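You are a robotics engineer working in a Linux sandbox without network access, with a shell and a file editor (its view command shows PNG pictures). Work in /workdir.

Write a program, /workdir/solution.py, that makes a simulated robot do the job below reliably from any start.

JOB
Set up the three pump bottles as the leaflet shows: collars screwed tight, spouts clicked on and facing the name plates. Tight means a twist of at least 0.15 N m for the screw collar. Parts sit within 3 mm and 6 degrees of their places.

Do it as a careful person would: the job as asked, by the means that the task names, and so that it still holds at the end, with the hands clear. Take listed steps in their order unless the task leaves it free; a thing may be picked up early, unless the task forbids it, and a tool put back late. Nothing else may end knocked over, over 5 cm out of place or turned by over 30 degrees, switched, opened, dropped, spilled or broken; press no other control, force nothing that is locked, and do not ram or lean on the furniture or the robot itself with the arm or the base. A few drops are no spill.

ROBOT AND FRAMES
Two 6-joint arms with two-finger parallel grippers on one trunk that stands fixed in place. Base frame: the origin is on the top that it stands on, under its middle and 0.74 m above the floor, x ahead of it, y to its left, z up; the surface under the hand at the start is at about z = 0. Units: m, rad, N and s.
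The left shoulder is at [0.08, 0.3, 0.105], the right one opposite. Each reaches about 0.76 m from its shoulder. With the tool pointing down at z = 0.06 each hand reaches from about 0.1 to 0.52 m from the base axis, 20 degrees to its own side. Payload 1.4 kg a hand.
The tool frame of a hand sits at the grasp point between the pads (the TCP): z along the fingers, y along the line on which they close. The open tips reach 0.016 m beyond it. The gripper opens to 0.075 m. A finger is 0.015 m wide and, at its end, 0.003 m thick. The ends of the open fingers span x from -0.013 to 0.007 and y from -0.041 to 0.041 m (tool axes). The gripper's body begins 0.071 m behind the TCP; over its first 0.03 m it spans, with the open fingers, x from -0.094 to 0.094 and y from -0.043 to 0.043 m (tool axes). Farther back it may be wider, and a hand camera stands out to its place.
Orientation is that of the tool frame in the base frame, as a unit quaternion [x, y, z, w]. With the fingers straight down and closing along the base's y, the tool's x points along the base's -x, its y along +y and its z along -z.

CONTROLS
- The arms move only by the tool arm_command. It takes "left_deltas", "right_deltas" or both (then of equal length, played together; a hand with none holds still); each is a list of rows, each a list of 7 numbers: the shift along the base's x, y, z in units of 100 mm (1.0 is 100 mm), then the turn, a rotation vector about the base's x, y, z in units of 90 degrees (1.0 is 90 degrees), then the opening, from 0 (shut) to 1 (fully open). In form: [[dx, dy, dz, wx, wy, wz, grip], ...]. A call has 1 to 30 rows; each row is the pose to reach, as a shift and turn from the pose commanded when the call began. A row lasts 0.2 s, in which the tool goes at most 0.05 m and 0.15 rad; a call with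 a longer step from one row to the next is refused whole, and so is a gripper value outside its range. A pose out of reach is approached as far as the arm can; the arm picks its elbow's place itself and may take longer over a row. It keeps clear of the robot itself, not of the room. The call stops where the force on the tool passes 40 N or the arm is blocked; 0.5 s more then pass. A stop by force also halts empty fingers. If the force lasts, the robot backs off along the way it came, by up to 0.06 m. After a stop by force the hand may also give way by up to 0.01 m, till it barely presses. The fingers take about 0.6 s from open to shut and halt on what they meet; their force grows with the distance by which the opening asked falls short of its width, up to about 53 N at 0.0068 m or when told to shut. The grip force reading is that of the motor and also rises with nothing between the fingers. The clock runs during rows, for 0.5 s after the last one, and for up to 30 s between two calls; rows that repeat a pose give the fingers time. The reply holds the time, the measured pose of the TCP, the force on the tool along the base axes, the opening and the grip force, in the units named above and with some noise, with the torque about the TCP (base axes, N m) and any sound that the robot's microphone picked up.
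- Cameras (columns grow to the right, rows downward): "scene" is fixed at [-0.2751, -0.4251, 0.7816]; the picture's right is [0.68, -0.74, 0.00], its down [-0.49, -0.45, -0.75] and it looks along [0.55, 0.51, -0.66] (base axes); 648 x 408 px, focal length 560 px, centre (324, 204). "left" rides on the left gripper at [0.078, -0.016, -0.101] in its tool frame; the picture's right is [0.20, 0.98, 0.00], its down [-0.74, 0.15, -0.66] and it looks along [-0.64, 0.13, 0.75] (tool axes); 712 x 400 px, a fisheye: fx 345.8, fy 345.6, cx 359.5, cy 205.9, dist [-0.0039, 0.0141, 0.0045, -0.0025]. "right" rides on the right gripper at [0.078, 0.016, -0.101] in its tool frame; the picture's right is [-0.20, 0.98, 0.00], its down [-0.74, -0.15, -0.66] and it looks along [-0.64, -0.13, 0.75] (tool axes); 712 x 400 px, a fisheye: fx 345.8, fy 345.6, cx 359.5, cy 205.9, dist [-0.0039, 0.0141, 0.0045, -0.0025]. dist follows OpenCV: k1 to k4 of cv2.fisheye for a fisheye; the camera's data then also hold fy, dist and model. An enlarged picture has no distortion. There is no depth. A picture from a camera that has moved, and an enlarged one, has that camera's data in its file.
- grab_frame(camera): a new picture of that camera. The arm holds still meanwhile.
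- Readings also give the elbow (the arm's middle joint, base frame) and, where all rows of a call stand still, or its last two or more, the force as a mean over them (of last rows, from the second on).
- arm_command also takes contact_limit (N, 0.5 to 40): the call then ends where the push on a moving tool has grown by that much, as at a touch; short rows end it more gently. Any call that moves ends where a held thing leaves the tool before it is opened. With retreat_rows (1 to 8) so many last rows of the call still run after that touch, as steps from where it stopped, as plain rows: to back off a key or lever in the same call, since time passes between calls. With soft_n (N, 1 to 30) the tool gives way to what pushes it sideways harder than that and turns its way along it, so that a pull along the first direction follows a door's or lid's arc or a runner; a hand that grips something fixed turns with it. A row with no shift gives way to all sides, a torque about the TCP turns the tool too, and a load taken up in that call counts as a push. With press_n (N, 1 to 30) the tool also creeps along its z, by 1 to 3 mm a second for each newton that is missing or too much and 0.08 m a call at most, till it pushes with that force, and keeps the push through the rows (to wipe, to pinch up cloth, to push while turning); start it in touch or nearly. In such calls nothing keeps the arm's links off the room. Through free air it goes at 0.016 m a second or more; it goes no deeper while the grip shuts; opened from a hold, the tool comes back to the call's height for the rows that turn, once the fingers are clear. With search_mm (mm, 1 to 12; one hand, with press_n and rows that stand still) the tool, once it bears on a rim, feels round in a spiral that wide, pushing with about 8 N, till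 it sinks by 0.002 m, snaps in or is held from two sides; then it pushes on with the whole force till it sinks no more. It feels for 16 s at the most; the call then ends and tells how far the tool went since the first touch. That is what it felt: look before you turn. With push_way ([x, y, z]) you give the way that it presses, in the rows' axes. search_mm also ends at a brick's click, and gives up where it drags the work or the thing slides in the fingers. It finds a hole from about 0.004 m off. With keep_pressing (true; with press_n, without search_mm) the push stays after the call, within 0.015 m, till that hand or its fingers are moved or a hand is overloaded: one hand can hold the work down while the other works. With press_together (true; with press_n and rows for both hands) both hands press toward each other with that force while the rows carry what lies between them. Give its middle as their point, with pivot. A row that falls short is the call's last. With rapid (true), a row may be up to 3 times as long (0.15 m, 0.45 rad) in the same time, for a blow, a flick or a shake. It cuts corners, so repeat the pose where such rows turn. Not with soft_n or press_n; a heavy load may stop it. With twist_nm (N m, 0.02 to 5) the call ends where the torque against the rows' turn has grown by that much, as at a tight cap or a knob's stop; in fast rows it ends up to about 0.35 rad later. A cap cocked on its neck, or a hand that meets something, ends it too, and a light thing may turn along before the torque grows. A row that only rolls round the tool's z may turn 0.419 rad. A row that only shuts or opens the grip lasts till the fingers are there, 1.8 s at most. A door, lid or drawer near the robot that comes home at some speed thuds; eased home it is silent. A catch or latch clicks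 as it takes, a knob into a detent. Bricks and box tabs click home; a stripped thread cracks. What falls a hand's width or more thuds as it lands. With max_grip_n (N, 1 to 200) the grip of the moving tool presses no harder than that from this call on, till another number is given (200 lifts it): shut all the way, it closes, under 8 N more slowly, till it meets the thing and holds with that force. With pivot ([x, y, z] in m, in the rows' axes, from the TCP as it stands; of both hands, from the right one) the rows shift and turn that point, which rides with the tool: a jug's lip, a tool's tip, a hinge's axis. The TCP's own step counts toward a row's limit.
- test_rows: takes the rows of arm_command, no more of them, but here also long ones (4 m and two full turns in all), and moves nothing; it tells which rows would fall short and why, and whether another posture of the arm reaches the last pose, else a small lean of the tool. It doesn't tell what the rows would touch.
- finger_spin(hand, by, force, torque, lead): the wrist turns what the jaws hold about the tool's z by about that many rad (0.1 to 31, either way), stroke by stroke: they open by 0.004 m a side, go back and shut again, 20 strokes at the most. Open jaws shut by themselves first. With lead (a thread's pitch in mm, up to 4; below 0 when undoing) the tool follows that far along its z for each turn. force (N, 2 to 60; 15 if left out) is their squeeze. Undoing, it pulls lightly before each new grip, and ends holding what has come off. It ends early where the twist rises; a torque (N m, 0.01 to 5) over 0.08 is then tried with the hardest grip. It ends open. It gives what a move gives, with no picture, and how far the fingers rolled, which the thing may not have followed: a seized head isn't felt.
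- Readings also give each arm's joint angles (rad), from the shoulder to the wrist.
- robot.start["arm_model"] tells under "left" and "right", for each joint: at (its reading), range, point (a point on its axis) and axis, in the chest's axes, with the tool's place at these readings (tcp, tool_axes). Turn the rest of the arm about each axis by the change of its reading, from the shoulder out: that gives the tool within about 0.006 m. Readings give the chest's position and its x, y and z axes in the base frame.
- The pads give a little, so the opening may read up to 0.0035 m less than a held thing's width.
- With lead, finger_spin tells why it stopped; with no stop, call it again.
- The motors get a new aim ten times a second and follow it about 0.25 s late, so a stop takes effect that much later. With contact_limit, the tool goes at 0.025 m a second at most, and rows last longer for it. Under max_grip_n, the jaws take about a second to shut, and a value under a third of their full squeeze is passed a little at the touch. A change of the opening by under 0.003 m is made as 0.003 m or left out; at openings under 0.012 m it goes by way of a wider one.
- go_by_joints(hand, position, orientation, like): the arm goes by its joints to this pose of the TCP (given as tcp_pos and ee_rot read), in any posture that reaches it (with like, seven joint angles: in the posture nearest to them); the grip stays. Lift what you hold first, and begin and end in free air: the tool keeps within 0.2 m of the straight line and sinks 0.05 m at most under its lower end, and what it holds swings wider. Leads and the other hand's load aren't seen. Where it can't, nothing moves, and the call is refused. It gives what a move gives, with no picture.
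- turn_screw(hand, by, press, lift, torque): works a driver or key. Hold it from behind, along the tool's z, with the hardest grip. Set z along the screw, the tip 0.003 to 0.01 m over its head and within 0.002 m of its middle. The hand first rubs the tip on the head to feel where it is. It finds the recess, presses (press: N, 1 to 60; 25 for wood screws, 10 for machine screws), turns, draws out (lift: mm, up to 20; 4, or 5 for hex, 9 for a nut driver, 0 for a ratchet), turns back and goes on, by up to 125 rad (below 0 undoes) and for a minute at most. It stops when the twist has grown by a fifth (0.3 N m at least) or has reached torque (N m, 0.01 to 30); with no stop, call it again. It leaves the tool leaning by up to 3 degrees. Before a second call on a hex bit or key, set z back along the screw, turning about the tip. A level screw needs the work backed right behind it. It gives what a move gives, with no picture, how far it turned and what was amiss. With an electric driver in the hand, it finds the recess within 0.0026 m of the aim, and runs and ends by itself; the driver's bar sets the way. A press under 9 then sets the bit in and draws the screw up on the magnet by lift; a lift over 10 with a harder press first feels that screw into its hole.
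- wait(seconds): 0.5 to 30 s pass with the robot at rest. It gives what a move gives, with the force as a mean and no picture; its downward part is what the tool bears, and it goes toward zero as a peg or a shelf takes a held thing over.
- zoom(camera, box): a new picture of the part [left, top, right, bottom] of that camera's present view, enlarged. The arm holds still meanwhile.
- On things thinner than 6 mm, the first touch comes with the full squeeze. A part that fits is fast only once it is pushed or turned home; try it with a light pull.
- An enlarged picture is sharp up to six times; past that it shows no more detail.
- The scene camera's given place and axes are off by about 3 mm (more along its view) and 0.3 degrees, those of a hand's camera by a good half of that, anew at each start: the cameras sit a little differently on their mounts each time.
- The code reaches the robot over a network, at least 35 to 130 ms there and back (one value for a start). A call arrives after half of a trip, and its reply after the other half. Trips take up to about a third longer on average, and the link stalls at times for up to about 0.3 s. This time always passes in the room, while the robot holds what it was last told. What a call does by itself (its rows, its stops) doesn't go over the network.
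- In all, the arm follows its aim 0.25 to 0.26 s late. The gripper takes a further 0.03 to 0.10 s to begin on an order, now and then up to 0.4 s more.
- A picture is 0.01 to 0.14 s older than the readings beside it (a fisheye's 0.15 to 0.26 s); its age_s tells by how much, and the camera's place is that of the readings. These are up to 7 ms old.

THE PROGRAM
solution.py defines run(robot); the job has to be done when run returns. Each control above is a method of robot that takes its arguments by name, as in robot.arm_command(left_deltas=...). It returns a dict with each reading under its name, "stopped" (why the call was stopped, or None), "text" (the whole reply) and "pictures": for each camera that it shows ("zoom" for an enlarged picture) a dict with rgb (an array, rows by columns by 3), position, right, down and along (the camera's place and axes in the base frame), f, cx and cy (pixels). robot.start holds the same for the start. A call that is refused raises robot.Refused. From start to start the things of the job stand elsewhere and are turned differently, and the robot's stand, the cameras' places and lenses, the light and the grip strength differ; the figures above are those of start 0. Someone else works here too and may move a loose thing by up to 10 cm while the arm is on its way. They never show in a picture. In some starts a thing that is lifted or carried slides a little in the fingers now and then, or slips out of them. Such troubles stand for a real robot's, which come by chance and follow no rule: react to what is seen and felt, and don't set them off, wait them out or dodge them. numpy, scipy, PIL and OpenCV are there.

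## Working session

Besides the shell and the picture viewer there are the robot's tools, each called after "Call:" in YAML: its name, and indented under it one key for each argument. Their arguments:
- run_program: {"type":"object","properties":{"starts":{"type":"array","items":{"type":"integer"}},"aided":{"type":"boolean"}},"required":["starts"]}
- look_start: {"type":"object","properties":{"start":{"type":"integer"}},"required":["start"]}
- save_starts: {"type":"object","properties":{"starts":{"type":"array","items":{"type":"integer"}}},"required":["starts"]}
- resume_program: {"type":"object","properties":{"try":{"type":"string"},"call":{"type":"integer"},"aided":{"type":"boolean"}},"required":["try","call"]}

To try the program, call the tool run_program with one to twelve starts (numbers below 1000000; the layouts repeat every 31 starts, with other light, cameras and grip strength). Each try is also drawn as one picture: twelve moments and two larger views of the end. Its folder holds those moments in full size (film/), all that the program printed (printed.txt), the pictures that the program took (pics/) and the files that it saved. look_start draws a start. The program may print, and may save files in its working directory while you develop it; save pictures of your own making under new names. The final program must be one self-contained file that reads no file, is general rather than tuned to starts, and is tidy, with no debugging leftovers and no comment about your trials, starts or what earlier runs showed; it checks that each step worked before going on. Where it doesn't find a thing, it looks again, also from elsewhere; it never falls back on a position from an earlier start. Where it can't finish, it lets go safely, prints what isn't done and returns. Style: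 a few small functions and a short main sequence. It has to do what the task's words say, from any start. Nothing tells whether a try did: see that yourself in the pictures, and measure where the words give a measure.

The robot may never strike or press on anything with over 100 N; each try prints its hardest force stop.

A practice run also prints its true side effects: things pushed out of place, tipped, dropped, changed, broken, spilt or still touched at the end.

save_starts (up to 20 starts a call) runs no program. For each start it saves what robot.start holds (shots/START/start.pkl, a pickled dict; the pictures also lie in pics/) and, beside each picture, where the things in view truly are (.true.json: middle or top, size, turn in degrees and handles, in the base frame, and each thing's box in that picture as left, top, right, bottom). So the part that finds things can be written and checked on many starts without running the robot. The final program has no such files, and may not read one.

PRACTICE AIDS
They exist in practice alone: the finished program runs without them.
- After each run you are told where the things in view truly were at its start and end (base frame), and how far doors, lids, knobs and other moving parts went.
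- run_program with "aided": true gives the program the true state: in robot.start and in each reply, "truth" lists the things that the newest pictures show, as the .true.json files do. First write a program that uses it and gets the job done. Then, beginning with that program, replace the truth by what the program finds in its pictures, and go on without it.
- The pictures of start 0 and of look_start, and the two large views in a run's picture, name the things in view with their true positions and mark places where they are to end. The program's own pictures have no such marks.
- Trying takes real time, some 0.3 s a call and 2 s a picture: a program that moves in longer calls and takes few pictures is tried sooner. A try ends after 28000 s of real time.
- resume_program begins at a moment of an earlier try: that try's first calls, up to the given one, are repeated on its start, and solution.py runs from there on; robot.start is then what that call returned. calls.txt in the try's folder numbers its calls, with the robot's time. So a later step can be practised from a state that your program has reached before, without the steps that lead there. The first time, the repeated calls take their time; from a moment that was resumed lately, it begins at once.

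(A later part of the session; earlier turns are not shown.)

```bash
cd /workdir; cat src/i_job.py src/f_world.py dev.py tail.py x20.py
```

```text
# ---------------------------------------------------------------- the job

class Job(Worker):
    def __init__(self, robot):
        super().__init__(robot)
        self.seated, self.tight, self.redone = {}, [], collections.Counter()

    def seat(self, shape, colour):
        y = POCKETS[colour] * MM
        if shape is BOTTLE:
            return Seat(self.tray, at(.014, y, .008), .041, [(.0257, .008, .002)])
        if shape is PLATE:
            return Seat(self.tray, at(-.037, y, .022), .027, [(.0117, .006, .001)])
        if shape is PUMP:
            return Seat(self.seated[BOTTLE, colour], at(z=.016), .103, [(.088, .007, .004)])
        pump = self.seated[PUMP, colour]
        if shape is COLLAR:
            return Seat(pump, at(z=.083), .056, [(.026, .008, .003), (.007, .006, .001)])
        return Seat(pump, at(z=.114, yaw=heading(self.tray.seen_from(pump)()) + np.pi), .025, [(.01, .008, .001)])

    def open_pairs(self, things):
        """Each of the things that isn't seated, with the colour of each free seat that it may take."""
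        shape = things[0].shape
        pairs = zip(self.by_colour(things), POCKETS) if shape in (BOTTLE, PLATE) else itertools.product(things, POCKETS)
        return [(thing, colour) for thing, colour in pairs
                if thing not in self.seated.values() and (shape, colour) not in self.seated]

    def install(self, things):
        """Seat the one of the things that is easiest to seat, and return the colour of its seat."""
        self.search(self.things)
        shape = things[0].shape

        def cost(pair):
            return self.plan(pair[0], self.seat(shape, pair[1]))[0]
        pairs = self.open_pairs(things)
        thing, colour = min([pair for pair in pairs if pair[0].parent not in (None, self.rack)] or pairs, key=cost)
        if np.isinf(cost((thing, colour))):
            self.move(thing, self.stopover(thing, self.seat(shape, colour)))
        self.move(thing, self.seat(shape, colour))
        if shape is PLATE and self.lean(thing, self.seat(shape, colour)) > (1.6 + .3 * self.redone[colour]) * MM:
            self.redone[colour] += 1
            raise Trouble('the name plate leans')
        self.seated[shape, colour] = thing
        return colour

    def lean(self, plate, seat):
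        """How far the plate's top is off its slot's middle.  The right arm may hide it from the scene camera."""
        plate.put(self.tray, seat.rest, np.array([1.5 * MM, .7 * MM, .2 * MM, .2 * DEG, 4 * DEG, DEG]))
        for posture in SWUNG_OUT, PARKED:
            self.travel(self.arms[1], posture)
            self.look(None, plate.middle(), .06)
        plate.put(self.tray, plate.seen_from(self.tray)(), doubt(.5, .3, .3, 1))
        return abs((inv(seat.rest) @ plate.rest @ at(z=.032))[0, 3])

    def recover(self, missing):
        """Get the hands into free air, and find out about what went missing."""
        for arm in self.arms:
            thing = arm.held
            if thing and arm.width > thing.shape.width - .005:
                self.relax(arm)
                self.lift(arm, thing.shape.rise)
            elif norm(arm.q - PARKED) > .2:
                if thing:
                    arm.held = None
                    self.lose(thing)
                self.grip(arm, min(max(arm.opening, arm.width + .012), OPEN))
                self.lift(arm)
                if thing:
                    return self.retrace(thing)
        if missing and missing.known():
            self.verify(missing)

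    def retrace(self, thing):
        """See if a dropped thing fell back to where it came from, or onto the seat that it was bound for."""
        for seat in filter(None, (self.origin, self.target)):
            thing.put(seat.parent, seat.rest, LOOSE)
            if self.look(self.view(self.arms, thing.halo()), thing.middle()).found[thing]:
                return
        self.lose(thing)

    def verify(self, thing):
        """Look for a missing thing from a good place.  What isn't there, it or what bears it, is lost."""
        arm = self.view([arm for arm in self.arms if arm.held] or self.arms, thing.halo())
        for suspect in thing.base(), thing:
            if not self.spot(arm, suspect):
                return self.lose(suspect)

    def insist(self, step, *arguments):
        """Do the step, and begin it anew after a trouble."""
        last = None
        for arm in self.arms:
            arm.refused = arm.refused[:0]
        for _ in range(8):
            try:
                if last:
                    self.recover(last.missing)
                return step(*arguments)
            except Trouble as trouble:
                print('Trouble:', trouble)
                last = trouble
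        raise last

    def tighten(self, colour):
        self.search(self.things)
        self.screw(self.seated[COLLAR, colour], self.seated[BOTTLE, colour])
        self.tight.append(colour)

    def assemble(self, things):
        for _ in POCKETS:
            colour = self.insist(self.install, things)
            if things is self.collars:
                self.insist(self.tighten, colour)

    def withdraw(self):
        """Set down what is still held, and park."""
        for arm in self.arms:
            if arm.held:
                self.move(arm.held, min(self.spare_seats(arm.held), key=lambda seat: self.plan(arm.held, seat)[0]))
        for arm in self.arms:
            self.park(arm)

    def let_go(self):
        """The last resort: lower what is held till it touches, and open the hand."""
        for arm in self.arms:
            if arm.held:
                with contextlib.suppress(Trouble):
                    self.glide(arm, arm.pose(), raised(arm.pose(), -arm.held.pose()[2, 3]), speed=.2, contact_limit=20)
                with contextlib.suppress(Trouble):
                    self.grip(arm, arm.held.shape.gape)
                    self.lift(arm)

    def report(self):
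        undone = [f'{things[0].name} ({colour})' for things in self.kinds for colour in POCKETS
                  if (things[0].shape, colour) not in self.seated]
        undone += [f'tightening ({colour})' for colour in POCKETS if colour not in self.tight]
        print('Not done: ' + ', '.join(undone) if undone else 'The three pump bottles are set up.')


def run(robot):
    job = Job(robot)
    try:
        job.discover(job.shoot())
        job.unfold()
        job.insist(job.survey)
        for things in job.kinds:
            job.assemble(things)
    except Trouble as trouble:
        print('Giving up:', trouble)
    try:
        job.insist(job.withdraw)
    except Trouble:
        job.let_go()
    job.report()
# ---------------------------------------------------------------- what is where

TINTS = {'blue': (-.25, .27), 'cream': (.08, -.16), 'red': (.65, -.15)}
ON_TABLE, LOOSE, SURPRISE = doubt(8, .05, .05, 5), doubt(3, 1, .3, 4), doubt(4, 4, .8, .8)
PUSHED, NUDGED, SLID = doubt(8, .5, .1, 8), doubt(1, 1, 4, 2), doubt(3, 12, 6, 4)


class Trouble(Exception):
    """A step did not work, maybe since a thing is missing."""

    def __init__(self, text, missing=None):
        super().__init__(text)
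        self.missing = missing


class World:
    def __init__(self, robot):
        self.robot, self.belief, self.rng = robot, Belief(), np.random.default_rng(0)
        self.arms = [Arm(self.belief, robot.start, name) for name in ('left', 'right')]
        self.scene = Frame(self.belief, None, camera_pose(robot.start['pictures']['scene']), doubt(3, 5, .3, .3))
        self.lenses = {name: Picture(data) for name, data in robot.start['pictures'].items()}
        self.tray, self.rack, self.leaflet = self.things = [
            Thing(self.belief, name, shape) for name, shape in (('tray', TRAY), ('rack', RACK), ('leaflet', LEAFLET))]
        self.bottles, self.pumps, self.collars, self.spouts, self.plates = self.kinds = [
            [Thing(self.belief, name, shape) for _ in POCKETS] for name, shape in
            (('bottle', BOTTLE), ('pump', PUMP), ('collar', COLLAR), ('spout', SPOUT), ('name plate', PLATE))]
        self.things += sum(self.kinds, [])
        self.body, self.home = POLE + [(at(*arm.points[0, :2]) @ place, size) for arm in self.arms for place, size in FOOT], None
        for pump, hole, plate, slot in zip(self.pumps, RACK_HOLES, self.plates, RACK_SLOTS):
            pump.put(self.rack, hole, doubt(.7, .3, .5, 0))
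            plate.put(self.rack, slot, doubt(.6, .3, .3, 1))

    def ask(self, control, **arguments):
        try:
            return getattr(self.robot, control)(**arguments)
        except self.robot.Refused as refusal:
            raise Trouble(f'{control} was refused: {refusal}')

    def known(self):
        return [thing for thing in self.things if thing.known()]

    def lost(self):
        return [thing for thing in self.things if thing.rest is None]

    def lose(self, thing):
        """Forget where the thing is.  It will be sought together with all that it bears."""
        load = [(other.seen_from(thing)(), other.shape) for other in self.known() if other.base() is thing]
        if len(load) > 1:
            thing.sought = Shape([turned(T, shape.edges) for T, shape in load],
                                 [(T @ place, size) for T, shape in load for place, size in shape.solids],
                                 thing.shape.middle / MM, heading(thing.pose()) / DEG + np.arange(-40, 41, 4))
        thing.rest, thing.parent, thing.tints = None, None, []

    def solids(self, *without):
        solids = self.body + [solid for thing in self.known() if thing not in without for solid in thing.solids()]
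        return solids + [(self.home @ place, size) for place, size in NEIGHBOURS if self.home is not None]

    def region(self):
        """Low and high corner of the table's part where the things of the job may be."""
        return np.array([[.05, -.55], [.55, .45]]) if self.home is None else TABLE + self.home[:2, 3]

    def shoot(self, arm=None, point=None, radius=.05):
        """A picture from an arm's camera or the scene's, enlarged around a point if one is given."""
        name, camera = (arm.name, arm.camera) if arm else ('scene', self.scene)
        lens = self.lenses[name]
        if point is None:
            data = self.ask('grab_frame', camera=name)['pictures'][name]
        else:
            spot = apply(inv(camera.pose()), point[None])
            half = np.clip(radius * lens.f / norm(spot), 60 if arm else 34, 195) * np.array([1 if arm else 1.588, 1])
            centre = lens.project(spot)[0].clip(half, lens.size - half)
            data = self.ask('zoom', camera=name, box=np.r_[centre - half, centre + half].tolist())['pictures']['zoom']
        picture = Picture(data)
        aim = inv((arm.read_pose if arm else np.eye(4)) @ camera.rest) @ camera_pose(data)
        picture.arm, picture.pose = arm, lambda X=None: camera.pose(X) @ aim
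        self.block_view(picture)
        table = apply(inv(picture.pose()), lattice(self.region(), .015))
        table = table[picture.sees(table)]
        if point is None and len(table) > 300:
            lens.white = np.median(picture.tints(table), 0)
        picture.white = lens.white
        return picture

    def block_view(self, picture, thing=None):
        balls = np.vstack([arm.balls(arm.q, arm.width) for arm in self.arms if thing not in arm.fingers])
        picture.block(inv(picture.pose()), self.solids(thing), balls)

    def measure(self, picture, thing, slack=None):
        """Fit the thing and take that in if it agrees.  True, False, or None where too little of it shows.

        With slack, it may lie that much farther off if it agrees clearly better there; a held thing hardly rises."""
        if not picture.inside(apply(thing.seen_from(picture)(), thing.shape.edges[::7, :3])).any():
            return None
        T, J = self.belief.linear(thing.seen_from(picture))
        self.block_view(picture, thing)
        visible, S = partial(picture.visible, thing.shape), J @ self.belief.P @ J.T
        fit = picture.fit(visible, T, S)
        if slack is not None and fit and fit.agreement < .87:
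            slack = slack * (thing.shape.seen if fit.agreement > .62 else 1)
            wide = picture.fit(visible, T, S + J[:, thing.block] * slack ** 2 @ J[:, thing.block].T)
            self.note(picture, thing, T, J, None, fit); self.note(picture, thing, T, J, slack, wide)
            if (wide and wide.agreement > max(.6, min(fit.agreement + .25, fit.agreement / 2 + .52)) and wide.shown > .7 * fit.shown
                    and (thing.parent not in self.arms or wide.twist[2] < .008)):
                thing.loosen(slack)
                fit = wide
        self.note(picture, thing, T, J, None, fit)
        if fit is None or fit.agreement < .5:
            return False if fit and fit.shown > .4 else None
        self.belief.fuse(J, fit.H, fit.b)
        if fit.shown > .4 and np.any(picture.white) and thing.shape in (BOTTLE, PLATE):
            thing.tints.append(np.median(picture.tints(apply(thing.seen_from(picture)(), thing.shape.balls[:, :3])), 0))
        return True

    def align(self, picture):
        """Find a hand camera's pose from all things at once, which is safer than from any one."""
        arm, edges = picture.arm, []
        for thing in self.known():
            if thing not in (arm.held, self.leaflet):
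                self.block_view(picture, thing)
                seen, _ = picture.visible(thing.shape, thing.seen_from(picture)(), 100)
                edges.append(turned(thing.seen_from(self.tray)(), seen))
        edges = np.vstack(edges)
        T, J = self.belief.linear(self.tray.seen_from(picture))
        S, slack = J @ self.belief.P @ J.T, J[:, arm.wobble] * SURPRISE
        fit = picture.fit(lambda T: (edges[picture.inside(apply(T, edges[:, :3]))], 1), T, S + slack @ slack.T)
        self.note(picture, self.tray, T, J, None, fit)
        if fit and fit.agreement > .55:
            if fit.twist @ np.linalg.solve(np.eye(6) + fit.H @ S, fit.H @ fit.twist) > 30:
                self.belief.fade(arm.wobble, 1, SURPRISE)
            self.belief.fuse(J, fit.H, fit.b)

    def note(self, *a):
        pass

    def look(self, arm=None, point=None, radius=.07, slacks={}):
        """Refine everything from a new picture, which keeps for each thing whether it was there."""
        picture = self.shoot(arm, point, radius)
        if arm and point is None and self.tray.known():
            self.align(picture)
        things = (arm.fingers if arm else []) + [thing for thing in self.known() if thing is not self.leaflet]
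        slacks = ({self.tray: PUSHED, self.rack: PUSHED} if point is None else {arm and arm.held: SLID}) | slacks
        picture.found = {thing: self.measure(picture, thing, slacks.get(thing)) for thing in things}
        return picture

    def candidates(self, picture, shape, region):
        """Free places where the picture shows the shape, as (merit, pose), best first."""
        self.block_view(picture)
        view, ranked = inv(picture.pose()), []
        for T in picture.scan(shape, view, region):
            J = self.belief.linear(lambda X: inv(picture.pose(X)) @ T)[1] * (self.home is None)
            fit = picture.fit(partial(picture.visible, shape), view @ T, J @ self.belief.P @ J.T + np.diag(LOOSE ** 2))
            if fit and fit.shown > .4 and (shape is LEAFLET or gaps(placed(T, shape.balls), self.solids()).min() > -.008):
                ranked.append((fit.agreement * min(1, fit.shown + .3), T @ moved(fit.twist * [1, 1, 0, 0, 0, 1])))
        return sorted(ranked, key=lambda candidate: -candidate[0])

    def identify(self, arm, point):
        """Take an enlarged picture of the place and see which of the lost parts is there."""
        picture, best = self.shoot(arm, point, .06), (.7, None, None)
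        for thing in {thing.shape: thing for thing in self.lost() if isinstance(thing.shape, Part)}.values():
            for agreement, T in self.candidates(picture, thing.shape, point[:2] + [[-.02], [.02]])[:1]:
                best = (agreement, T, thing) if agreement > best[0] else best
        if best[2]:
            best[2].put(None, best[1], ON_TABLE)
            self.measure(picture, best[2])

    def discover(self, picture):
        """Search the picture for all that is lost, the big things first."""
        for thing, needed in (self.tray, .76), (self.rack, .8), (self.leaflet, .62):
            if not thing.known() and (thing is self.tray or self.tray.known()):
                region = self.home[:2, 3] + [[.12, -.15], [.26, .15]] if thing is self.leaflet else self.region()
                for merit, T in self.candidates(picture, thing.sought, region)[:1]:
                    if merit > (needed if thing.sought is thing.shape else .6):
                        thing.put(None, T, ON_TABLE)
                        self.measure(picture, thing)
                        self.home = T if self.home is None else self.home
        for shape in BOTTLE, COLLAR, SPOUT:
            def wanted():
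                return all(isinstance(thing.shape, Part) for thing in self.lost()) and shape in [thing.shape for thing in self.lost()]
            for merit, T in self.candidates(picture, shape, self.region()) if wanted() else []:
                if merit > .45 and wanted() and gaps(placed(T, shape.balls), self.solids()).min() > -.008:
                    self.identify(picture.arm, apply(T, shape.middle[None])[0])

    def covered(self, picture, points):
        """Where a small part would have shown whole in the picture."""
        self.block_view(picture)
        view = inv(picture.pose())
        near = norm(apply(view, points), axis=1) < 2 * picture.pose()[2, 3]
        return near & np.all([picture.sees(apply(view, points + .012 * side)) for side in FACES[:16:4]], 0)

    @staticmethod
    def by_colour(things):
        """The three things in the order of the pockets."""
        return min(itertools.permutations(things), key=lambda order: sum(
            norm(np.median(thing.tints, 0) - TINTS[colour]) ** 2 for colour, thing in zip(POCKETS, order) if thing.tints))


# ---- dev harness
import pickle, time, traceback, os, faulthandler, sys
T_BEGIN = time.time()
def watchdog(seconds=150):
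    sys.stdout.flush(); faulthandler.dump_traceback_later(seconds, exit=True, file=sys.__stderr__)
    if time.time() - T_BEGIN > 5400: raise SystemExit('dev time limit')
np.set_printoptions(precision=2, suppress=True, linewidth=200)
U6 = np.array([MM] * 3 + [DEG] * 3)
class Spy:
    first, log, twists = True, [], []
    def __init__(s, robot): s.r, s.start, s.Refused, s.n, s.truth, s.t = robot, robot.start, robot.Refused, 0, [], 0
    def __getattr__(s, name):
        def call(**k):
            watchdog(1500 if s.first else 300); s.first = False; s.n += 1; r = getattr(s.r, name)(**k); watchdog(); s.t = r.get('time', s.t)
            if r.get('pictures') and 'truth' in r: s.truth = r['truth']
            if 'twist_nm' in k: h = 'left' if 'left_deltas' in k else 'right'; s.twisted = r[h + '_ft_torque'][2], r[h + '_gripper_force']; s.twists.append(s.twisted[0])
            s.log.append((s.n, name, k, {a: b for a, b in r.items() if a not in ('pictures', 'text')}))
            extra = [l for l in r['text'].split('\n') if not l.startswith(('time', 'stops so far', 'left_', 'right_', 'chest', 'left joints allow', 'right joints allow'))]
            if extra and name not in ('zoom', 'grab_frame'): print(f'   [{s.n} {name}]', ' | '.join(extra)[:400])
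            return r
        return call
_init = Trouble.__init__
def _trace(s, *a): Trouble.where = [f'{f.name}:{f.lineno}' for f in traceback.extract_stack()][-9:-1:2]; _init(s, *a)
Trouble.__init__ = _trace
class Dev(Job):
    notes = []
    def say(s, *a):
        print(f'{s.robot.n:4d} {s.robot.t:6.1f}', *[(x / U6).round(1) if isinstance(x, np.ndarray) and x.shape == (6,) else x for x in a])
    def note(s, picture, thing, T, J, slack, fit):
        if fit: s.notes.append((thing, fit, slack is not None))
    def look(s, arm=None, point=None, radius=.07, slacks={}):
        s.notes.clear(); T0 = arm.pose() if arm else None
        held = arm and arm.held; H0 = held and held.seen_from(arm)() @ held.shape.centre
        p = super().look(arm, point, radius, slacks)
        if held:
            d = twist(inv(H0) @ held.seen_from(arm)() @ held.shape.centre)
            if norm(d[:3]) > .003 or norm(d[3:]) > 4 * DEG: s.say('  SLID', held.name, d, s.truly(held))
        print(f'{s.robot.n:4d}   look', arm.name[0] if arm else 's', 'w' if point is None else 'z', (twist(inv(T0) @ arm.pose()) / U6).round(1) if arm else '',
              ' '.join(f"{'~' * wide}{t.name[:2]}{f.agreement*100:.0f}{'' if p.found.get(t) else '?' if p.found.get(t) is None else '!'}" for t, f, wide in s.notes))
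        s.overlay(p); return p
    def overlay(s, p):
        I = p.data['rgb'][..., ::-1].copy()
        for th in (p.arm.fingers if p.arm else []) + s.known():
            T = inv(p.pose()) @ th.pose()
            if not p.inside(apply(T, th.shape.edges[::7, :3])).any(): continue
            s.block_view(p, th); E, _ = p.visible(th.shape, T, 150)
            for u in (p.outline(E, T)[0] if len(E) else []): cv2.circle(I, tuple(int(x) for x in (u * 8).round()), 6, (0, 255, 0), -1, cv2.LINE_AA, 3)
        cv2.imwrite(f'o{s.robot.n:04d}.jpg', I)
    def identify(s, arm, point):
        n = len(s.lost()); before = s.lost(); super().identify(arm, point)
        s.say('identify', (point / MM).round(), [t.name for t in before if t.rest is not None])
    def pick(s, arm, thing, g):
        s.say('PICK', thing.name, (thing.pose()[:3, 3] / MM).round(), arm.name, 'tilt', round(np.arccos(-g[2, 2].clip(-1, 1)) / DEG), 'cpu', round(time.process_time()))
        super().pick(arm, thing, g)
    def clasp(s, arm, thing, grasp, force):
        try: super().clasp(arm, thing, grasp, force)
        finally: s.say('  clasp', twist(inv(thing.pose() @ grasp) @ arm.pose()), f'w {arm.width / MM:.1f}')
    def line_up(s, arm, seat, rim, tolerance, offset):
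        super().line_up(arm, seat, rim, tolerance, offset); s.say('  lined', offset / MM, twist(inv(seat.pose(rim)) @ arm.held.pose()), s.truly(arm.held))
    def enter(s, arm, seat, rim, depth, play):
        try: super().enter(arm, seat, rim, depth, play)
        finally: s.say('  entered', twist(inv(seat.pose(rim)) @ arm.held.pose()), s.truly(arm.held))
    def lower(s, arm, seat):
        try: super().lower(arm, seat)
        finally: s.say('  lowered', twist(inv(seat.pose()) @ arm.held.pose()), s.felt(arm))
    def press(s, arm, push):
        super().press(arm, push); s.say('  press', push, s.felt(arm))
    def release(s, arm, seat):
        thing = arm.held
        try: super().release(arm, seat)
        finally:
            if thing.known(): s.say('  SITS', thing.name, twist(inv(seat.pose()) @ thing.pose()), s.truly(thing))
    def stroke(s, arm, collar, grasp, span):
        s.robot.twists = []; t = super().stroke(arm, collar, grasp, span)
        s.say('  stroke', arm.name[0], round(span / DEG), t, 'Tz', np.array(s.robot.twists), f'left {(collar.rest[2, 3] - SCREWED) / PITCH / DEG:.0f} gap {(collar.seen_from(collar.parent)()[2, 3] - SCREWED) / MM:.1f} grip {s.robot.twisted[1]:.0f}', s.truly(collar)); return t
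    def truly(s, th):
        c = th.middle()
        ts = [t for t in s.robot.truth if th.name.split()[-1] in t['name']]
        if not ts: return ''
        t = min(ts, key=lambda t: norm(np.array(t['centre']) - c))
        return f"| TRUE {(np.array(t['centre']) / MM).round()} foot {t['foot_top_z'][0] * 1e3:.0f} yaw {t['yaw']:.0f} tilt {t['tilt']} est {(c / MM).round()[:2]}"
    def insist(s, step, *a):
        s.say('STEP', step.__name__); r = super().insist(step, *a); s.save(str(s.robot.n)); return r
    def recover(s, missing):
        s.say('  RECOVER', Trouble.where); s.odd(); super().recover(missing)
    def lean(s, plate, seat):
        r = super().lean(plate, seat); s.say('  LEAN', round(r / MM, 1), twist(inv(seat.rest) @ plate.rest), s.truly(plate)); return r
    def retrace(s, thing):
        super().retrace(thing); s.say('  RETRACED', thing.name, thing.known()); s.odd()
    def report(s):
        super().report(); s.finish()
    def odd(s):
        for t in s.robot.truth:
            ths = [th for th in s.known() if th.name.split()[-1].replace('tray', 'caddy') == t['name'].split()[-1] and th is not s.leaflet and th is not s.rack]
            if not ths: continue
            c = np.array(t['centre']); d = min(norm(th.middle()[:2] - c[:2]) for th in ths)
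            if d > (.025 if 'spout' in t['name'] else .008) or t['tilt'] > 12: print('       ODD', t['name'], (c / MM).round(), f"foot {t['foot_top_z'][0] * 1e3:.0f} yaw {t['yaw']:.0f} tilt {t['tilt']} off {d * 1e3:.0f}")
    def compare(s, names=''):
        for t in s.robot.truth:
            c = np.array(t['centre'])
            th = min(s.known(), key=lambda th: norm(th.pose()[:2, 3] - c[:2]) + .05 * (th.name.split()[-1] not in t['name']))
            if th.name.split()[-1] in t['name'] and names in t['name'] and (c[2] > .03 or names not in ('spout', 'collar')): print('      true', t['name'], (c / MM).round(), t['foot_top_z'], 'yaw', t['yaw'], 'tilt', t['tilt'], '| est', twist(th.pose()) / U6)
    def save(s, name):
        r, s.robot = s.robot, None; frames = [None] + s.things + s.arms
        st = dict(home=s.home, seated={(next(i for i, t in enumerate(s.things) if t.shape is k[0]), k[1]): s.things.index(v) for k, v in s.seated.items()}, tight=s.tight, start=r.start, x=s.belief.x, P=s.belief.P, white={k: l.white for k, l in s.lenses.items()},
                  things=[(next(i for i, f in enumerate(frames) if f is t.parent), t.rest, t.tints) for t in s.things],
                  arms=[(a.q, a.command, a.adrift, a.opening, a.width, a.read_pose, next(i for i, f in enumerate(frames) if f is a.held), [f.rest for f in a.fingers]) for a in s.arms])
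        s.robot = r; pickle.dump(st, open(f'ck_{name}.pkl', 'wb')); s.say('CHECKPOINT', name)
    @classmethod
    def load(cls, robot, path, n=0):
        st = pickle.load(open(path, 'rb')); spy = Spy(robot); spy.start = st['start']; spy.n = n; s = cls(spy); frames = [None] + s.things + s.arms
        s.belief.x, s.belief.P = st['x'], st['P']
        for k, w in st['white'].items(): s.lenses[k].white = w
        for t, (i, rest, tints) in zip(s.things, st['things']): t.parent, t.rest, t.tints = frames[i], rest, tints
        for a, (a.q, a.command, a.adrift, a.opening, a.width, a.read_pose, i, fr) in zip(s.arms, st['arms']):
            a.held = frames[i]
            for f, r in zip(a.fingers, fr): f.rest = r
        s.home, s.tight = st.get('home', s.tray.pose()), st.get('tight', [])
        s.seated = {(s.things[i].shape, c): s.things[v] for (i, c), v in st['seated'].items()}; return s
    def felt(s, arm):
        r = s.reply; w = np.r_[r.get(arm.name + '_mean force', r[arm.name + '_ft_force']), r[arm.name + '_ft_torque']]
        return f"lag {((arm.command - arm.q) / DEG).round(1)} F {w[:3].round()} w {arm.width / MM:.1f}"
    def finish(s):
        s.robot.grab_frame(camera='scene'); pickle.dump(s.robot.log, open('log.pkl', 'wb'))
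        for t in s.robot.truth:
            if any(k in t['name'] for k in ('bottle', 'pump', 'collar', 'plate')): print('FINAL', t['name'], (np.array(t['centre']) / MM).round(), f"foot {t['foot_top_z'][0] * 1e3:.0f} yaw {t['yaw']:.0f} tilt {t['tilt']}")
        s.say('END', 'cpu', round(time.process_time()), 'real', round(time.time() - T_BEGIN))
_run = run
def run(robot):
    watchdog()
    try: _run(robot)
    finally: faulthandler.cancel_dump_traceback_later()
_job = run
Job = Dev
def run(robot):
    try: _job(Spy(robot))
    except Exception:
        traceback.print_exc(file=sys.stdout); pickle.dump(Spy.log, open('log.pkl', 'wb'))
    print('\n' * 60)
```

```bash
cd /workdir; cat src/a_geometry.py src/b_shapes.py src/e_arm.py
```

```text
"""Set up three pump bottles in their tray, in the leaflet's order.

The arms are soft and their readings are off by degrees, so the program keeps one Kalman filter over
the cameras, the arms' errors and every part.  It is fed by fitting the parts' edges to pictures.
"""
import collections
import contextlib
import itertools
from functools import partial

import cv2
import numpy as np
from scipy.spatial.transform import Rotation

MM, DEG = 1e-3, np.pi / 180
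inv, norm = np.linalg.inv, np.linalg.norm


# ---------------------------------------------------------------- poses (4 x 4, or stacks of them)

def pose(shift=(0, 0, 0), turn=(0, 0, 0)):
    shift, turn = np.broadcast_arrays(np.array(shift, float), np.array(turn, float))
    T = np.zeros(shift.shape[:-1] + (4, 4))
    T[..., :3, :3] = Rotation.from_rotvec(turn.reshape(-1, 3).copy()).as_matrix().reshape(T[..., :3, :3].shape)
    T[..., :3, 3], T[..., 3, 3] = shift, 1
    return T


def at(x=0, y=0, z=0, yaw=0):
    x, y, z, yaw = np.broadcast_arrays(x, y, z, yaw)
    return pose(np.stack([x, y, z], -1), yaw[..., None] * [0, 0, 1])


def moved(d):
    return pose(d[..., :3], d[..., 3:])


def twist(T):
    turn = Rotation.from_matrix(T[..., :3, :3].reshape(-1, 3, 3)).as_rotvec()
    return np.concatenate([T[..., :3, 3], turn.reshape(T.shape[:-2] + (3,))], -1)


def raised(T, height):
    return at(z=height) @ T


def line(poses):
    """Closely spaced poses on the straight lines through these."""
    return np.vstack([a @ moved(np.linspace(0, 1, 16)[:, None] * twist(inv(a) @ b)) for a, b in zip(poses, poses[1:])])


def resampled(rows, lengths, fractions):
    """The polyline through the rows, whose pieces have these lengths, at fractions of its whole length."""
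    marks = np.r_[0, np.cumsum(lengths + 1e-9)]
    return np.array([np.interp(fractions * marks[-1], marks, column) for column in rows.T]).T


def apply(T, points):
    return points @ T[..., :3, :3].swapaxes(-1, -2) + T[..., None, :3, 3]


def placed(T, balls):
    centres = apply(T, balls[:, :3])
    return np.concatenate([centres, np.broadcast_to(balls[:, 3:], centres.shape[:-1] + (1,))], -1)


def lattice(region, step, z=0):
    return np.array(list(itertools.product(*[np.arange(low, high, step) for low, high in zip(*region)], [z])))


def unit(v):
    return v / np.maximum(norm(v, axis=-1, keepdims=True), 1e-12)


def heading(T):
    return np.arctan2(T[..., 1, 0], T[..., 0, 0])


def pointing(yaw, tilt):
    """Tool orientation: fingers down, tilted up toward the direction yaw."""
    return at(yaw=yaw) @ pose(turn=(np.pi - np.asarray(tilt))[..., None] * [0, 1, 0])


def doubt(xy=0, z=0, tilt=0, yaw=0):
    """Standard deviations of a pose, from mm and degrees."""
    return np.array([xy * MM, xy * MM, z * MM, tilt * DEG, tilt * DEG, yaw * DEG])


# ---------------------------------------------------------------- shapes (sizes in mm)

def ring(a, b, r, z, steps):
    """Outline of an a x b rectangle with corner radius r."""
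    corners = np.repeat([[1, 1], [-1, 1], [-1, -1], [1, -1]], steps + 1, 0) * [a / 2 - r, b / 2 - r]
    angle = (np.arange(4)[:, None] + np.linspace(0, 1, steps + 1)).ravel() * np.pi / 2
    return np.c_[corners + r * np.c_[np.cos(angle), np.sin(angle)], np.full(len(angle), z)]


def loft(rings, kinds, place=np.eye(4), step=3):
    """Edge points of the surface through the rings: position, direction, both face normals, sharpness.

    An inner ring is of kind s (sharp), o (seen only as an outline) or - (never seen)."""
    V = apply(place, np.array(rings, float) * MM)
    W = np.roll(V, -1, 1)
    N = unit(np.cross(W[1:] - V[:-1], V[1:] - W[:-1]))
    lines = [(V[i + 1, j], W[i + 1, j], N[i, j], N[i + 1, j], kind == 's')
             for i, kind in enumerate(kinds) if kind != '-' for j in range(V.shape[1])]
    lines += [(V[i, j], V[i + 1, j], N[i, j - 1], N[i, j], N[i, j - 1] @ N[i, j] < .5)
              for i, j in np.ndindex(N.shape[:2]) if abs(N[i, j - 1] @ N[i, j]) < .99999]
    return np.array([[*(a + (b - a) * (k + .5) / n), *unit(b - a), *n1, *n2, sharp]
                     for a, b, n1, n2, sharp in lines
                     for n in [max(1, round(norm(b - a) / MM / step))] for k in range(n)])


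def lathe(profile, kinds, place=np.eye(4), step=3):
    angle = np.arange(40) * np.pi / 20
    return loft([np.c_[np.cos(angle), np.sin(angle), np.ones(40)] * [max(r, .01), max(r, .01), z]
                 for r, z in profile], kinds, place, step)


def block(a, b, height, place=np.eye(4), step=3):
    sizes = (.01, .01, 0), (a, b, 0), (a, b, height), (.01, .01, height)
    return loft([ring(a, b, 0, z, 0) for a, b, z in sizes], 'ss', place, step)


def rim(a, b, r, place):
    edges = loft([ring(a + 2, b + 2, r + 1, 0, 2), ring(a, b, r, 0, 2), ring(a, b, r, -1, 2)], 's', place, 4)
    return edges[edges[:, 12] > 0]


def prism(a, b, r, bottom, top, x=0, y=0):
    """A solid with rounded upright edges: its centre's pose and [half sizes, radius]."""
    return at(x * MM, y * MM, (bottom + top) / 2 * MM), np.array([a / 2, b / 2, (top - bottom) / 2, r]) * MM


def drum(r, bottom, top):
    return prism(2 * r, 2 * r, r, bottom, top)


def finger_edges(side):
    rings = [[[6.5, y, z], [x, inner + (y - inner) * taper, z], [x, inner, z], [6.5, inner, z]]
             for z, x, y, inner, taper in FINGER]
    edges = loft(rings + [np.mean(rings[-1], 0) + np.array(rings[-1]) * [.01, .01, 0]], '--o', step=1.5)
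    return edges[edges[:, 2] > -.05] * [1, side, 1, 1, side, 1, 1, side, 1, 1, side, 1, 0]


def turned(T, edges):
    """The edges in the frame in which their own has the pose T."""
    vectors = edges[:, 3:12].reshape(-1, 3) @ T[:3, :3].T
    return np.c_[apply(T, edges[:, :3]), vectors.reshape(-1, 9), edges[:, 12]]


def hidden(eye, points, solids, grow):
    """Which points lie in or behind one of the solids."""
    covered = np.zeros(len(points), bool)
    for place, size in solids:
        near, far = apply(inv(place), eye[None])[0], apply(inv(place), points)
        reach = np.abs(FACES) @ (size[:3] - [size[3], size[3], 0]) + size[3] * (FACES[:, 2] == 0) + grow
        slope = (far - near) @ FACES.T + 1e-12
        cut = (reach - FACES @ near) / slope
        covered |= np.where(slope < 0, cut, 0).max(1) < np.where(slope > 0, cut, 1).min(1)
    return covered


def gaps(balls, solids):
    """How far each sphere [x, y, z, radius] is from the nearest solid."""
    gap, centres = np.ones(balls.shape[:-1]), balls[..., :3].reshape(-1, 3)
    low, high = centres.min(0), centres.max(0)
    for place, (a, b, c, r) in solids:
        if norm(place[:3, 3] - place[:3, 3].clip(low, high)) > norm([a, b, c]) + .07:
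            continue
        x, y, z = abs(place[:3, :3].T @ (centres - place[:3, 3]).T) - np.c_[[a - r, b - r, c]]
        flat = np.hypot(np.maximum(x, 0), np.maximum(y, 0)) + np.minimum(np.maximum(x, y), 0) - r
        distance = np.hypot(np.maximum(flat, 0), np.maximum(z, 0)) + np.minimum(np.maximum(flat, z), 0)
        gap = np.minimum(gap, distance.reshape(gap.shape) - balls[..., 3])
    return gap


class Shape:
    """Edges for the cameras, solids for the planner, and the yaws (degrees) to try when searching."""
    seen = 1

    def __init__(self, edges, solids, middle=(0, 0, 0), yaws=(0,)):
        self.edges, self.solids, self.middle = np.vstack(edges), solids, np.array(middle) * MM
        self.radius = norm(self.edges[:, :3] - self.middle, axis=1).max()
        self.rests, self.centre = at(yaw=np.array(yaws) * DEG), np.eye(4)
        self.balls = np.vstack([self.filled(*solid) for solid in solids] + [np.zeros((0, 4))])

    @staticmethod
    def filled(place, size):
        r = max(size[:3].min(), size[:3].max() / 6)
        spans = [np.linspace(r - half, half - r, int(half / r + .7)) if half > 1.3 * r else [0] for half in size[:3]]
        centres = apply(place, np.array(list(itertools.product(*spans))))
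        return np.c_[centres, np.full(len(centres), r)]

    def facing(self, eye):
        """The edges that show from there: sharp ones and outlines."""
        view = eye - self.edges[:, :3]
        first, second = (view * self.edges[:, 6:9]).sum(1) > 0, (view * self.edges[:, 9:12]).sum(1) > 0
        edges = self.edges[np.where(self.edges[:, 12] > 0, first | second, first ^ second)]
        return edges[~hidden(eye, edges[:, :3], self.solids, -.6 * MM)]


class Part(Shape):
    """A shape that is handled: the grip is at a height over its foot, that deep beyond the TCP.

    The hand aims as if the part stood with the lean, and lifts it by the rise.  What its camera can't tell
    of the held part's pose is not seen, and taken to stay as it was gripped."""

    def __init__(self, *shape, height, depth, width, force, sides, symmetric, slack=18, rise=45,
                 lean=(0, 0, 0), seen=1):
        super().__init__(*shape)
        self.width, self.gape, self.rise = width * MM, (width + slack) * MM, rise * MM
        self.centre, self.force, self.symmetric, self.seen = at(z=height * MM), force, symmetric, np.array(seen)
        self.round = symmetric and len(sides) > 4
        self.turns = at(yaw=np.array(sides if symmetric else [0]) * DEG)
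        self.lean = self.centre @ pose(turn=np.array(lean) * DEG) @ inv(self.centre)
        self.grasps = self.centre @ pointing(np.array(sides) * DEG, TILTS[:, None]) @ at(z=-depth * MM)


TILTS = np.array([-45, -30, -15, 0, 10, 20, 30, 36, 42, 47, 52, 60, 75]) * DEG
SIDES = np.arange(16) * np.pi / 8
FACES = np.vstack([np.c_[np.cos(SIDES), np.sin(SIDES), np.zeros(16)], [[0, 0, 1], [0, 0, -1]]])
FINGER = (-58, -69, 26.6, 3.5, .6), (-35, -49, 17, 2.4, .6), (-12, -30, 7.6, 1.3, .6), (14.6, -5.4, 2.8, 0, 1)
TRAY_TOP = 33.7
POCKETS = {'blue': 75, 'cream': 0, 'red': -75}
TRAY = Shape([block(100, 230, TRAY_TOP, step=4)]
             + [rim(a, b, r, at(x * MM, y * MM, TRAY_TOP * MM)) for y in POCKETS.values()
                for a, b, r, x in ((52.2, 52.2, 4, 14), (5.4, 45.6, 1.5, -37))],
             [prism(100, 230, 0, 0, TRAY_TOP)], (0, 0, 30), range(-9, 10, 3))
RACK = Shape([block(180, 88, 18, at(y=-.0185), 6), block(180, 40, 98, at(y=.0425), 6)],
             [prism(180, 85, 0, 0, 18, y=-20), prism(180, 36, 0, 0, 98, y=44.5)], (0, 0, 18), range(-30, 31, 3))
RACK_HOLES, RACK_SLOTS = at([-.062, 0, .062], .0424, .01), at([-.062, 0, .062], -.0297, .008)
BOTTLE = Part([loft([ring(49 - 2 * d, 49 - 2 * d, 5.6 - d, z, 4) for d, z in
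                     ((3, 0), (1, 0), (0, 1.5), (0, 86.5), (1, 88), (3, 88))], 'oooo', step=4),
               lathe([(11.4, 91), (11.4, 103), (10.4, 104), (8, 104), (8, 103.5)], 'oos')],
              [prism(49, 49, 5.6, 0, 88), drum(11.4, 88, 104)], (0, 0, 60), range(0, 90, 10),
              height=72, depth=0, width=49, force=40, sides=range(0, 360, 90), symmetric=True)
PUMP = Part([lathe([(0, 0), (2.4, 0), (2.4, 52), (7, 62), (7, 88), (11.2, 88), (11.2, 90), (6.9, 90), (6.9, 104),
                    (4, 104), (4, 123.2), (3.2, 124), (0, 124)], 'o-o-os-s-oo')],
            [drum(2.4, 0, 62), drum(6.9, 62, 104), drum(11.2, 88, 90), drum(4, 104, 124)], (0, 0, 95),
            height=100.5, depth=10, width=13.8, force=40, sides=range(0, 360, 15), symmetric=True, rise=100)
COLLAR = Part([lathe([(0, 0), (15.7, 0), (15.7, 15.9), (14.9, 16.7), (7.3, 16.7), (7.3, 16.2)], 'ooss')],
              [drum(15.7, 0, 16.7)], (0, 0, 10),
              height=11, depth=10, width=31.4, force=25, sides=range(0, 360, 15), symmetric=True)
NOZZLE = pose((0, 0, .0171), (0, 90 * DEG, 0))
SPOUT = Part([lathe([(0, 0), (9, 0), (9, 11.8), (12.5, 11.8), (12.5, 21.5), (11.6, 22.4), (0, 22.4)], 'o-oos'),
              lathe([(3.1, 13.5), (3.1, 33)], '', NOZZLE, 1),
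              lathe([(3, 1), (2.9, 8), (0, 8)], 'o', pose((.034, 0, .0171), (0, 125 * DEG, 0)), 1)],
             [drum(9, 0, 11.8), drum(12.5, 11.8, 22.4), (NOZZLE @ at(z=.025), np.array([3.1, 3.1, 13, 3.1]) * MM)],
             (0, 0, 16), range(0, 360, 10), height=16, depth=10, width=25, force=40,
             sides=(-30, -15, 0, 15, 30, 150, 165, 180, 195, 210), symmetric=False)
PLATE = Part([block(4, 43.8, 31.8)], [prism(4, 43.8, 0, 0, 31.8)], (0, 0, 20),
             height=27, depth=10, width=43.8, force=30, sides=(0,), symmetric=False, slack=10,
             lean=(6, 0, 3), seen=(1, 1, 1, 1, 0, 1))
LEAN = pose((0, 0, .006), (0, 30 * DEG, 0))
LEAFLET = Shape([block(.1, w, h, LEAN @ at(0, y * MM, z * MM), 12) for w, h, y, z in
                 ((420, 297, 0, 0), (200, 257, 100, 8), (200, 257, 0, 8), (400, 129, 0, 8), (90, 40, -150, 42))],
                [(LEAN @ at(.021, 0, .145), np.array([.02, .21, .152, 0]))], (60, 0, 100), np.arange(-6, 7, 1.5))
POLE = [drum(51, 0, 40), drum(36, 40, 95), (pose((-.078, 0, .31), (0, -18 * DEG, 0)), np.array([.02, .02, .26, .02]))]
FOOT = [prism(72, 220, 0, 0, 40)]
# Left of the tray stand the things and the leaflet of another job.
NEIGHBOURS = [prism(340, 800, 0, 0, 70, 30, 733), (at(.2, .68) @ LEAFLET.solids[0][0], LEAFLET.solids[0][1])]
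TABLE = np.array([[-.37, -.41], [.27, .45]])


# ---------------------------------------------------------------- an arm

JOINTS = [0, 1, 3, 4, 5, 6]
FRICTION, SCATTER = np.array([.36, .75, .85, .75, .63, .6]) * DEG, .16 * DEG
STIFFNESS = np.array([80, 80, 80, 10, 10, 10])
# Spread of the joints' offsets, sag and play, of the arm's foot and of the tool's mount.
ARM_ERRORS = np.r_[np.array([1, 1, 1, 4, 1.5, 1.5]) * DEG, np.array([0, .3, .3, .8, 1.2, .5]),
                   np.array([.25, .1, .08, .08, .15, .15]) * DEG, doubt(6, 6, .9, 1.5), doubt(1.5, 1.5, .3, .5)]
OPEN = .075
WOBBLE = doubt(.5, .5, .12, .12)


def finger_balls():
    table, balls = np.array(FINGER), []
    for z in 13, 8, 2, -5, -13, -23, -35, -48, -62:
        back, outer, inner = (np.interp(z, table[:, 0], table[:, k]) for k in (1, 2, 3))
        r = max(2.5, (outer - inner) / 2)
        balls += [(x, (outer + inner) / 2, z, r) for x in np.linspace(6.5 - r, back + r, int((6.5 - back) / (r + 2)) + 1)]
    return np.array(balls + [(-80, 14, -72, 16)]) * MM


def hand_balls(side):
    body = [(x, y, -92, 20) for x in (-76, -46, -16) for y in (-26, 0, 26)] + [(-44, 0, z, 35) for z in (-120, -150)]
    body += [(x, 0, -76, 14) for x in (-76, -58, -40)]
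    stalk = [(x, -side * (x + 20) * .16, -126, 13) for x in (0, 20, 40, 60)]
    return np.array(body + stalk + [(82, -16 * side, -112, 21)]) * MM


class Arm:
    """Kinematics with the estimated errors.  q are joint readings; each method takes stacks, too."""

    def __init__(self, belief, start, name):
        self.belief, self.name, self.side = belief, name, 1 if name == 'left' else -1
        model, chest = start['arm_model'][name], np.array(start['chest position'])
        self.zero, self.range, axes, points = (np.array(model[k])[JOINTS] for k in ('at', 'range', 'axis', 'point'))
        self.axes, self.points = unit(axes), points + chest
        self.screws = np.zeros((6, 4, 4))
        self.screws[:, :3, :3] = np.cross(np.eye(3), self.axes[:, None])
        self.screws[:, :3, 3] = -np.cross(self.axes, self.points)
        self.tool = pose(model['tcp'] + chest, Rotation.from_matrix(np.transpose(model['tool_axes'])).as_rotvec())
        self.straight = np.r_[0, self.zero[1:3], np.pi - self.zero[1:3].sum(), np.pi / 2, 0]
        self.shifts = self.jacobian(self.zero).T * [1, 1, 1, 0, 0, 0]
        self.errors, self.wobble = belief.add(ARM_ERRORS), belief.add(WOBBLE)
        self.q = self.command = self.zero
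        self.held, self.opening, self.adrift, self.refused = None, OPEN, True, np.zeros((0, 6))
        self.fingers = [Thing(belief, 'finger', Shape([finger_edges(s)], []), self) for s in (1, -1)]
        self.read(start)
        self.camera = Frame(belief, self, inv(self.read_pose) @ camera_pose(start['pictures'][name]), doubt(1.5, 1.5, .2, .2))
        foot, shoulder, elbow, wrist, motor, _ = self.points
        bend = elbow + [.06, 0, .06]
        self.limbs = [np.vstack([np.c_[np.linspace(a, b, n), np.full(n, r)] for a, b, n, r in limb]) for limb in (
            [(foot * [1, 1, .5], shoulder, 2, .05)], [(shoulder, elbow, 7, .042)],
            [(elbow, bend, 2, .06), (bend, wrist, 6, .042)], [(wrist, motor, 3, .04)])]
        self.hand, self.finger = hand_balls(self.side), finger_balls()

    def links(self, q):
        angle = (q - self.zero)[..., None, None]
        turns = np.eye(4) + np.sin(angle) * self.screws + (1 - np.cos(angle)) * (self.screws @ self.screws)
        return list(itertools.accumulate(np.moveaxis(turns, -3, 0), np.matmul))

    def fk(self, q):
        return self.links(q)[-1] @ self.tool

    def jacobian(self, q):
        """Rows: the tool's shift and turn in the base frame.  Columns: joints."""
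        links = np.stack(self.links(q), -3)
        axes = (links[..., :3, :3] @ self.axes[..., None])[..., 0]
        lever = (links[..., 5:, :, :] @ self.tool)[..., :3, 3] - apply(links, self.points[:, None])[..., 0, :]
        return np.concatenate([np.cross(axes, lever), axes], -1).swapaxes(-1, -2)

    def ik(self, T):
        """Closed form: the last two axes meet, and the three before them are parallel."""
        links = self.links(self.straight)
        home, sign = links[-1] @ self.tool, np.sign(self.axes[[0, 4, 5], [2, 0, 2]])
        _, shoulder, elbow, wrist, motor, _ = [apply(link, p[None])[0] - self.points[0] for link, p in zip(links, self.points)]
        centre = np.r_[wrist[:2], motor[2]] + self.points[0]
        target = apply(T @ inv(home), centre[None])[..., 0, :] - self.points[0]
        swing = np.arctan2(target[..., 1], target[..., 0])
        R = (at(yaw=-swing) @ T @ inv(home))[..., :3, :3]
        pitch, roll = np.arctan2(R[..., 0, 2], R[..., 2, 2]), np.arctan2(R[..., 1, 0], R[..., 1, 1])
        shoulder, upper, fore = (v[0] + 1j * v[2] for v in (shoulder, elbow - shoulder, wrist - elbow))
        span = norm(target[..., :2], axis=-1) + 1j * (target[..., 2] + (wrist[2] - motor[2]) * np.exp(-1j * pitch)) - shoulder
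        cos = (abs(span) ** 2 + abs(upper) ** 2 - abs(fore) ** 2) / (2 * abs(span) * abs(upper))
        reached = abs(upper) * span / abs(span) * np.exp(1j * np.arccos(cos.clip(-1, 1)))
        first, second = np.angle(upper / reached), np.angle(fore / (span - reached))
        q = np.stack([sign[0] * swing, first, second - first, pitch - second,
                      -sign[1] * np.arcsin(R[..., 1, 2].clip(-1, 1)), sign[2] * roll], -1)
        return self.straight + q + 9 * (abs(cos) > .99)[..., None]

    def levers(self, q):
        """The lever of the hand's weight about each joint."""
        J, T = self.jacobian(q), self.fk(q)
        return J[..., 2, :] + (J[..., 3:, :] * np.cross(T[..., :3, :3] @ [-.04, 0, -.12], [0, 0, 1])[..., None]).sum(-2)

    def friction(self, q):
        """The lag at which each joint breaks free, which grows with its load."""
        loaded = [0, 0, 0, .55, .63, 0] + [0, 3.2, 0, 6, 12, 0] * abs(self.levers(q))
        return (loaded * DEG).clip(FRICTION, [1.5, 2.2, 1, 1.2, 1.5, 1] * FRICTION)

    def true_links(self, q, lag, X=None):
        X = self.belief.x if X is None else X
        offset, sag, play, base, tool = np.split(X[..., self.errors], 5, -1)
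        base = base - offset @ self.shifts
        error = offset + .1 * sag * self.levers(q) + play * np.tanh(lag / FRICTION)
        links = [moved(base) @ link for link in self.links(q + error)]
        return links[:4] + [links[5] @ self.tool @ moved(tool + X[..., self.wobble])]

    def pose(self, X=None):
        return self.true_links(self.q, self.command - self.q, X)[-1]

    def joints_for(self, T, lag=0):
        """The readings at which the tool truly is at T."""
        aim = T
        for _ in range(3):
            q = self.ik(aim).clip(*self.range.T)
            aim = T @ inv(self.true_links(q, lag)[-1]) @ self.fk(q)
        return self.ik(aim)

    def give(self, q, push=0):
        """How far the soft joints give way under their load, and when the tool pushes down that hard."""
        weight = 2 if self.held and self.held.shape is BOTTLE else .4
        return (weight - push) * self.jacobian(q)[..., 2, :] / STIFFNESS

    def lags(self, path):
        """How far the command must run ahead of each posture on the path, against the joints' friction."""
        frictions = self.friction(path)
        anchor, ways = path[0], [((self.command - self.q - self.give(self.q)) / frictions[0]).clip(-1, 1)]
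        for q in path[1:]:
            turning = abs(q - anchor) > .12 * DEG
            ways.append(np.where(turning, np.sign(q - anchor), ways[-1]))
            anchor = np.where(turning, q, anchor)
        return ways * frictions

    def strides(self, path):
        """The length of each piece of the path, as a share of the most that one row may do."""
        T = self.fk(path)
        steps = twist(inv(T[:-1]) @ T[1:])
        return np.maximum(norm(steps[:, :3], axis=1) / .05, norm(steps[:, 3:], axis=1) / .15)

    def margin(self, q):
        return np.minimum(q - self.range[:, 0], self.range[:, 1] - q).min(-1)

    def balls(self, q, width, extra=()):
        """The arm as spheres [x, y, z, radius]."""
        fingers = [(self.finger + [0, width / 2, 0, 0]) * [1, side, 1, 1] for side in (1, -1)]
        groups = zip(self.true_links(q, 0), self.limbs + [np.vstack([self.hand, *fingers, *extra])])
        return np.concatenate([placed(link, balls) for link, balls in groups], -2)

    def read(self, reply):
        self.read_pose = pose(reply[self.name + '_tcp_pos'], Rotation.from_quat(reply[self.name + '_ee_rot']).as_rotvec())
        q = self.ik(self.read_pose)
        keep = np.exp(-norm(q - self.q) / .6)
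        self.belief.fade(self.wobble, keep, WOBBLE * np.sqrt(1 - keep ** 2))
        self.q, self.width = q, reply[self.name + '_grip_width']
        for finger, side in zip(self.fingers, (1, -1)):
            finger.put(self, at(y=side * self.width / 2), [.1 * MM, .6 * MM, .1 * MM, 0, 0, 0])
```

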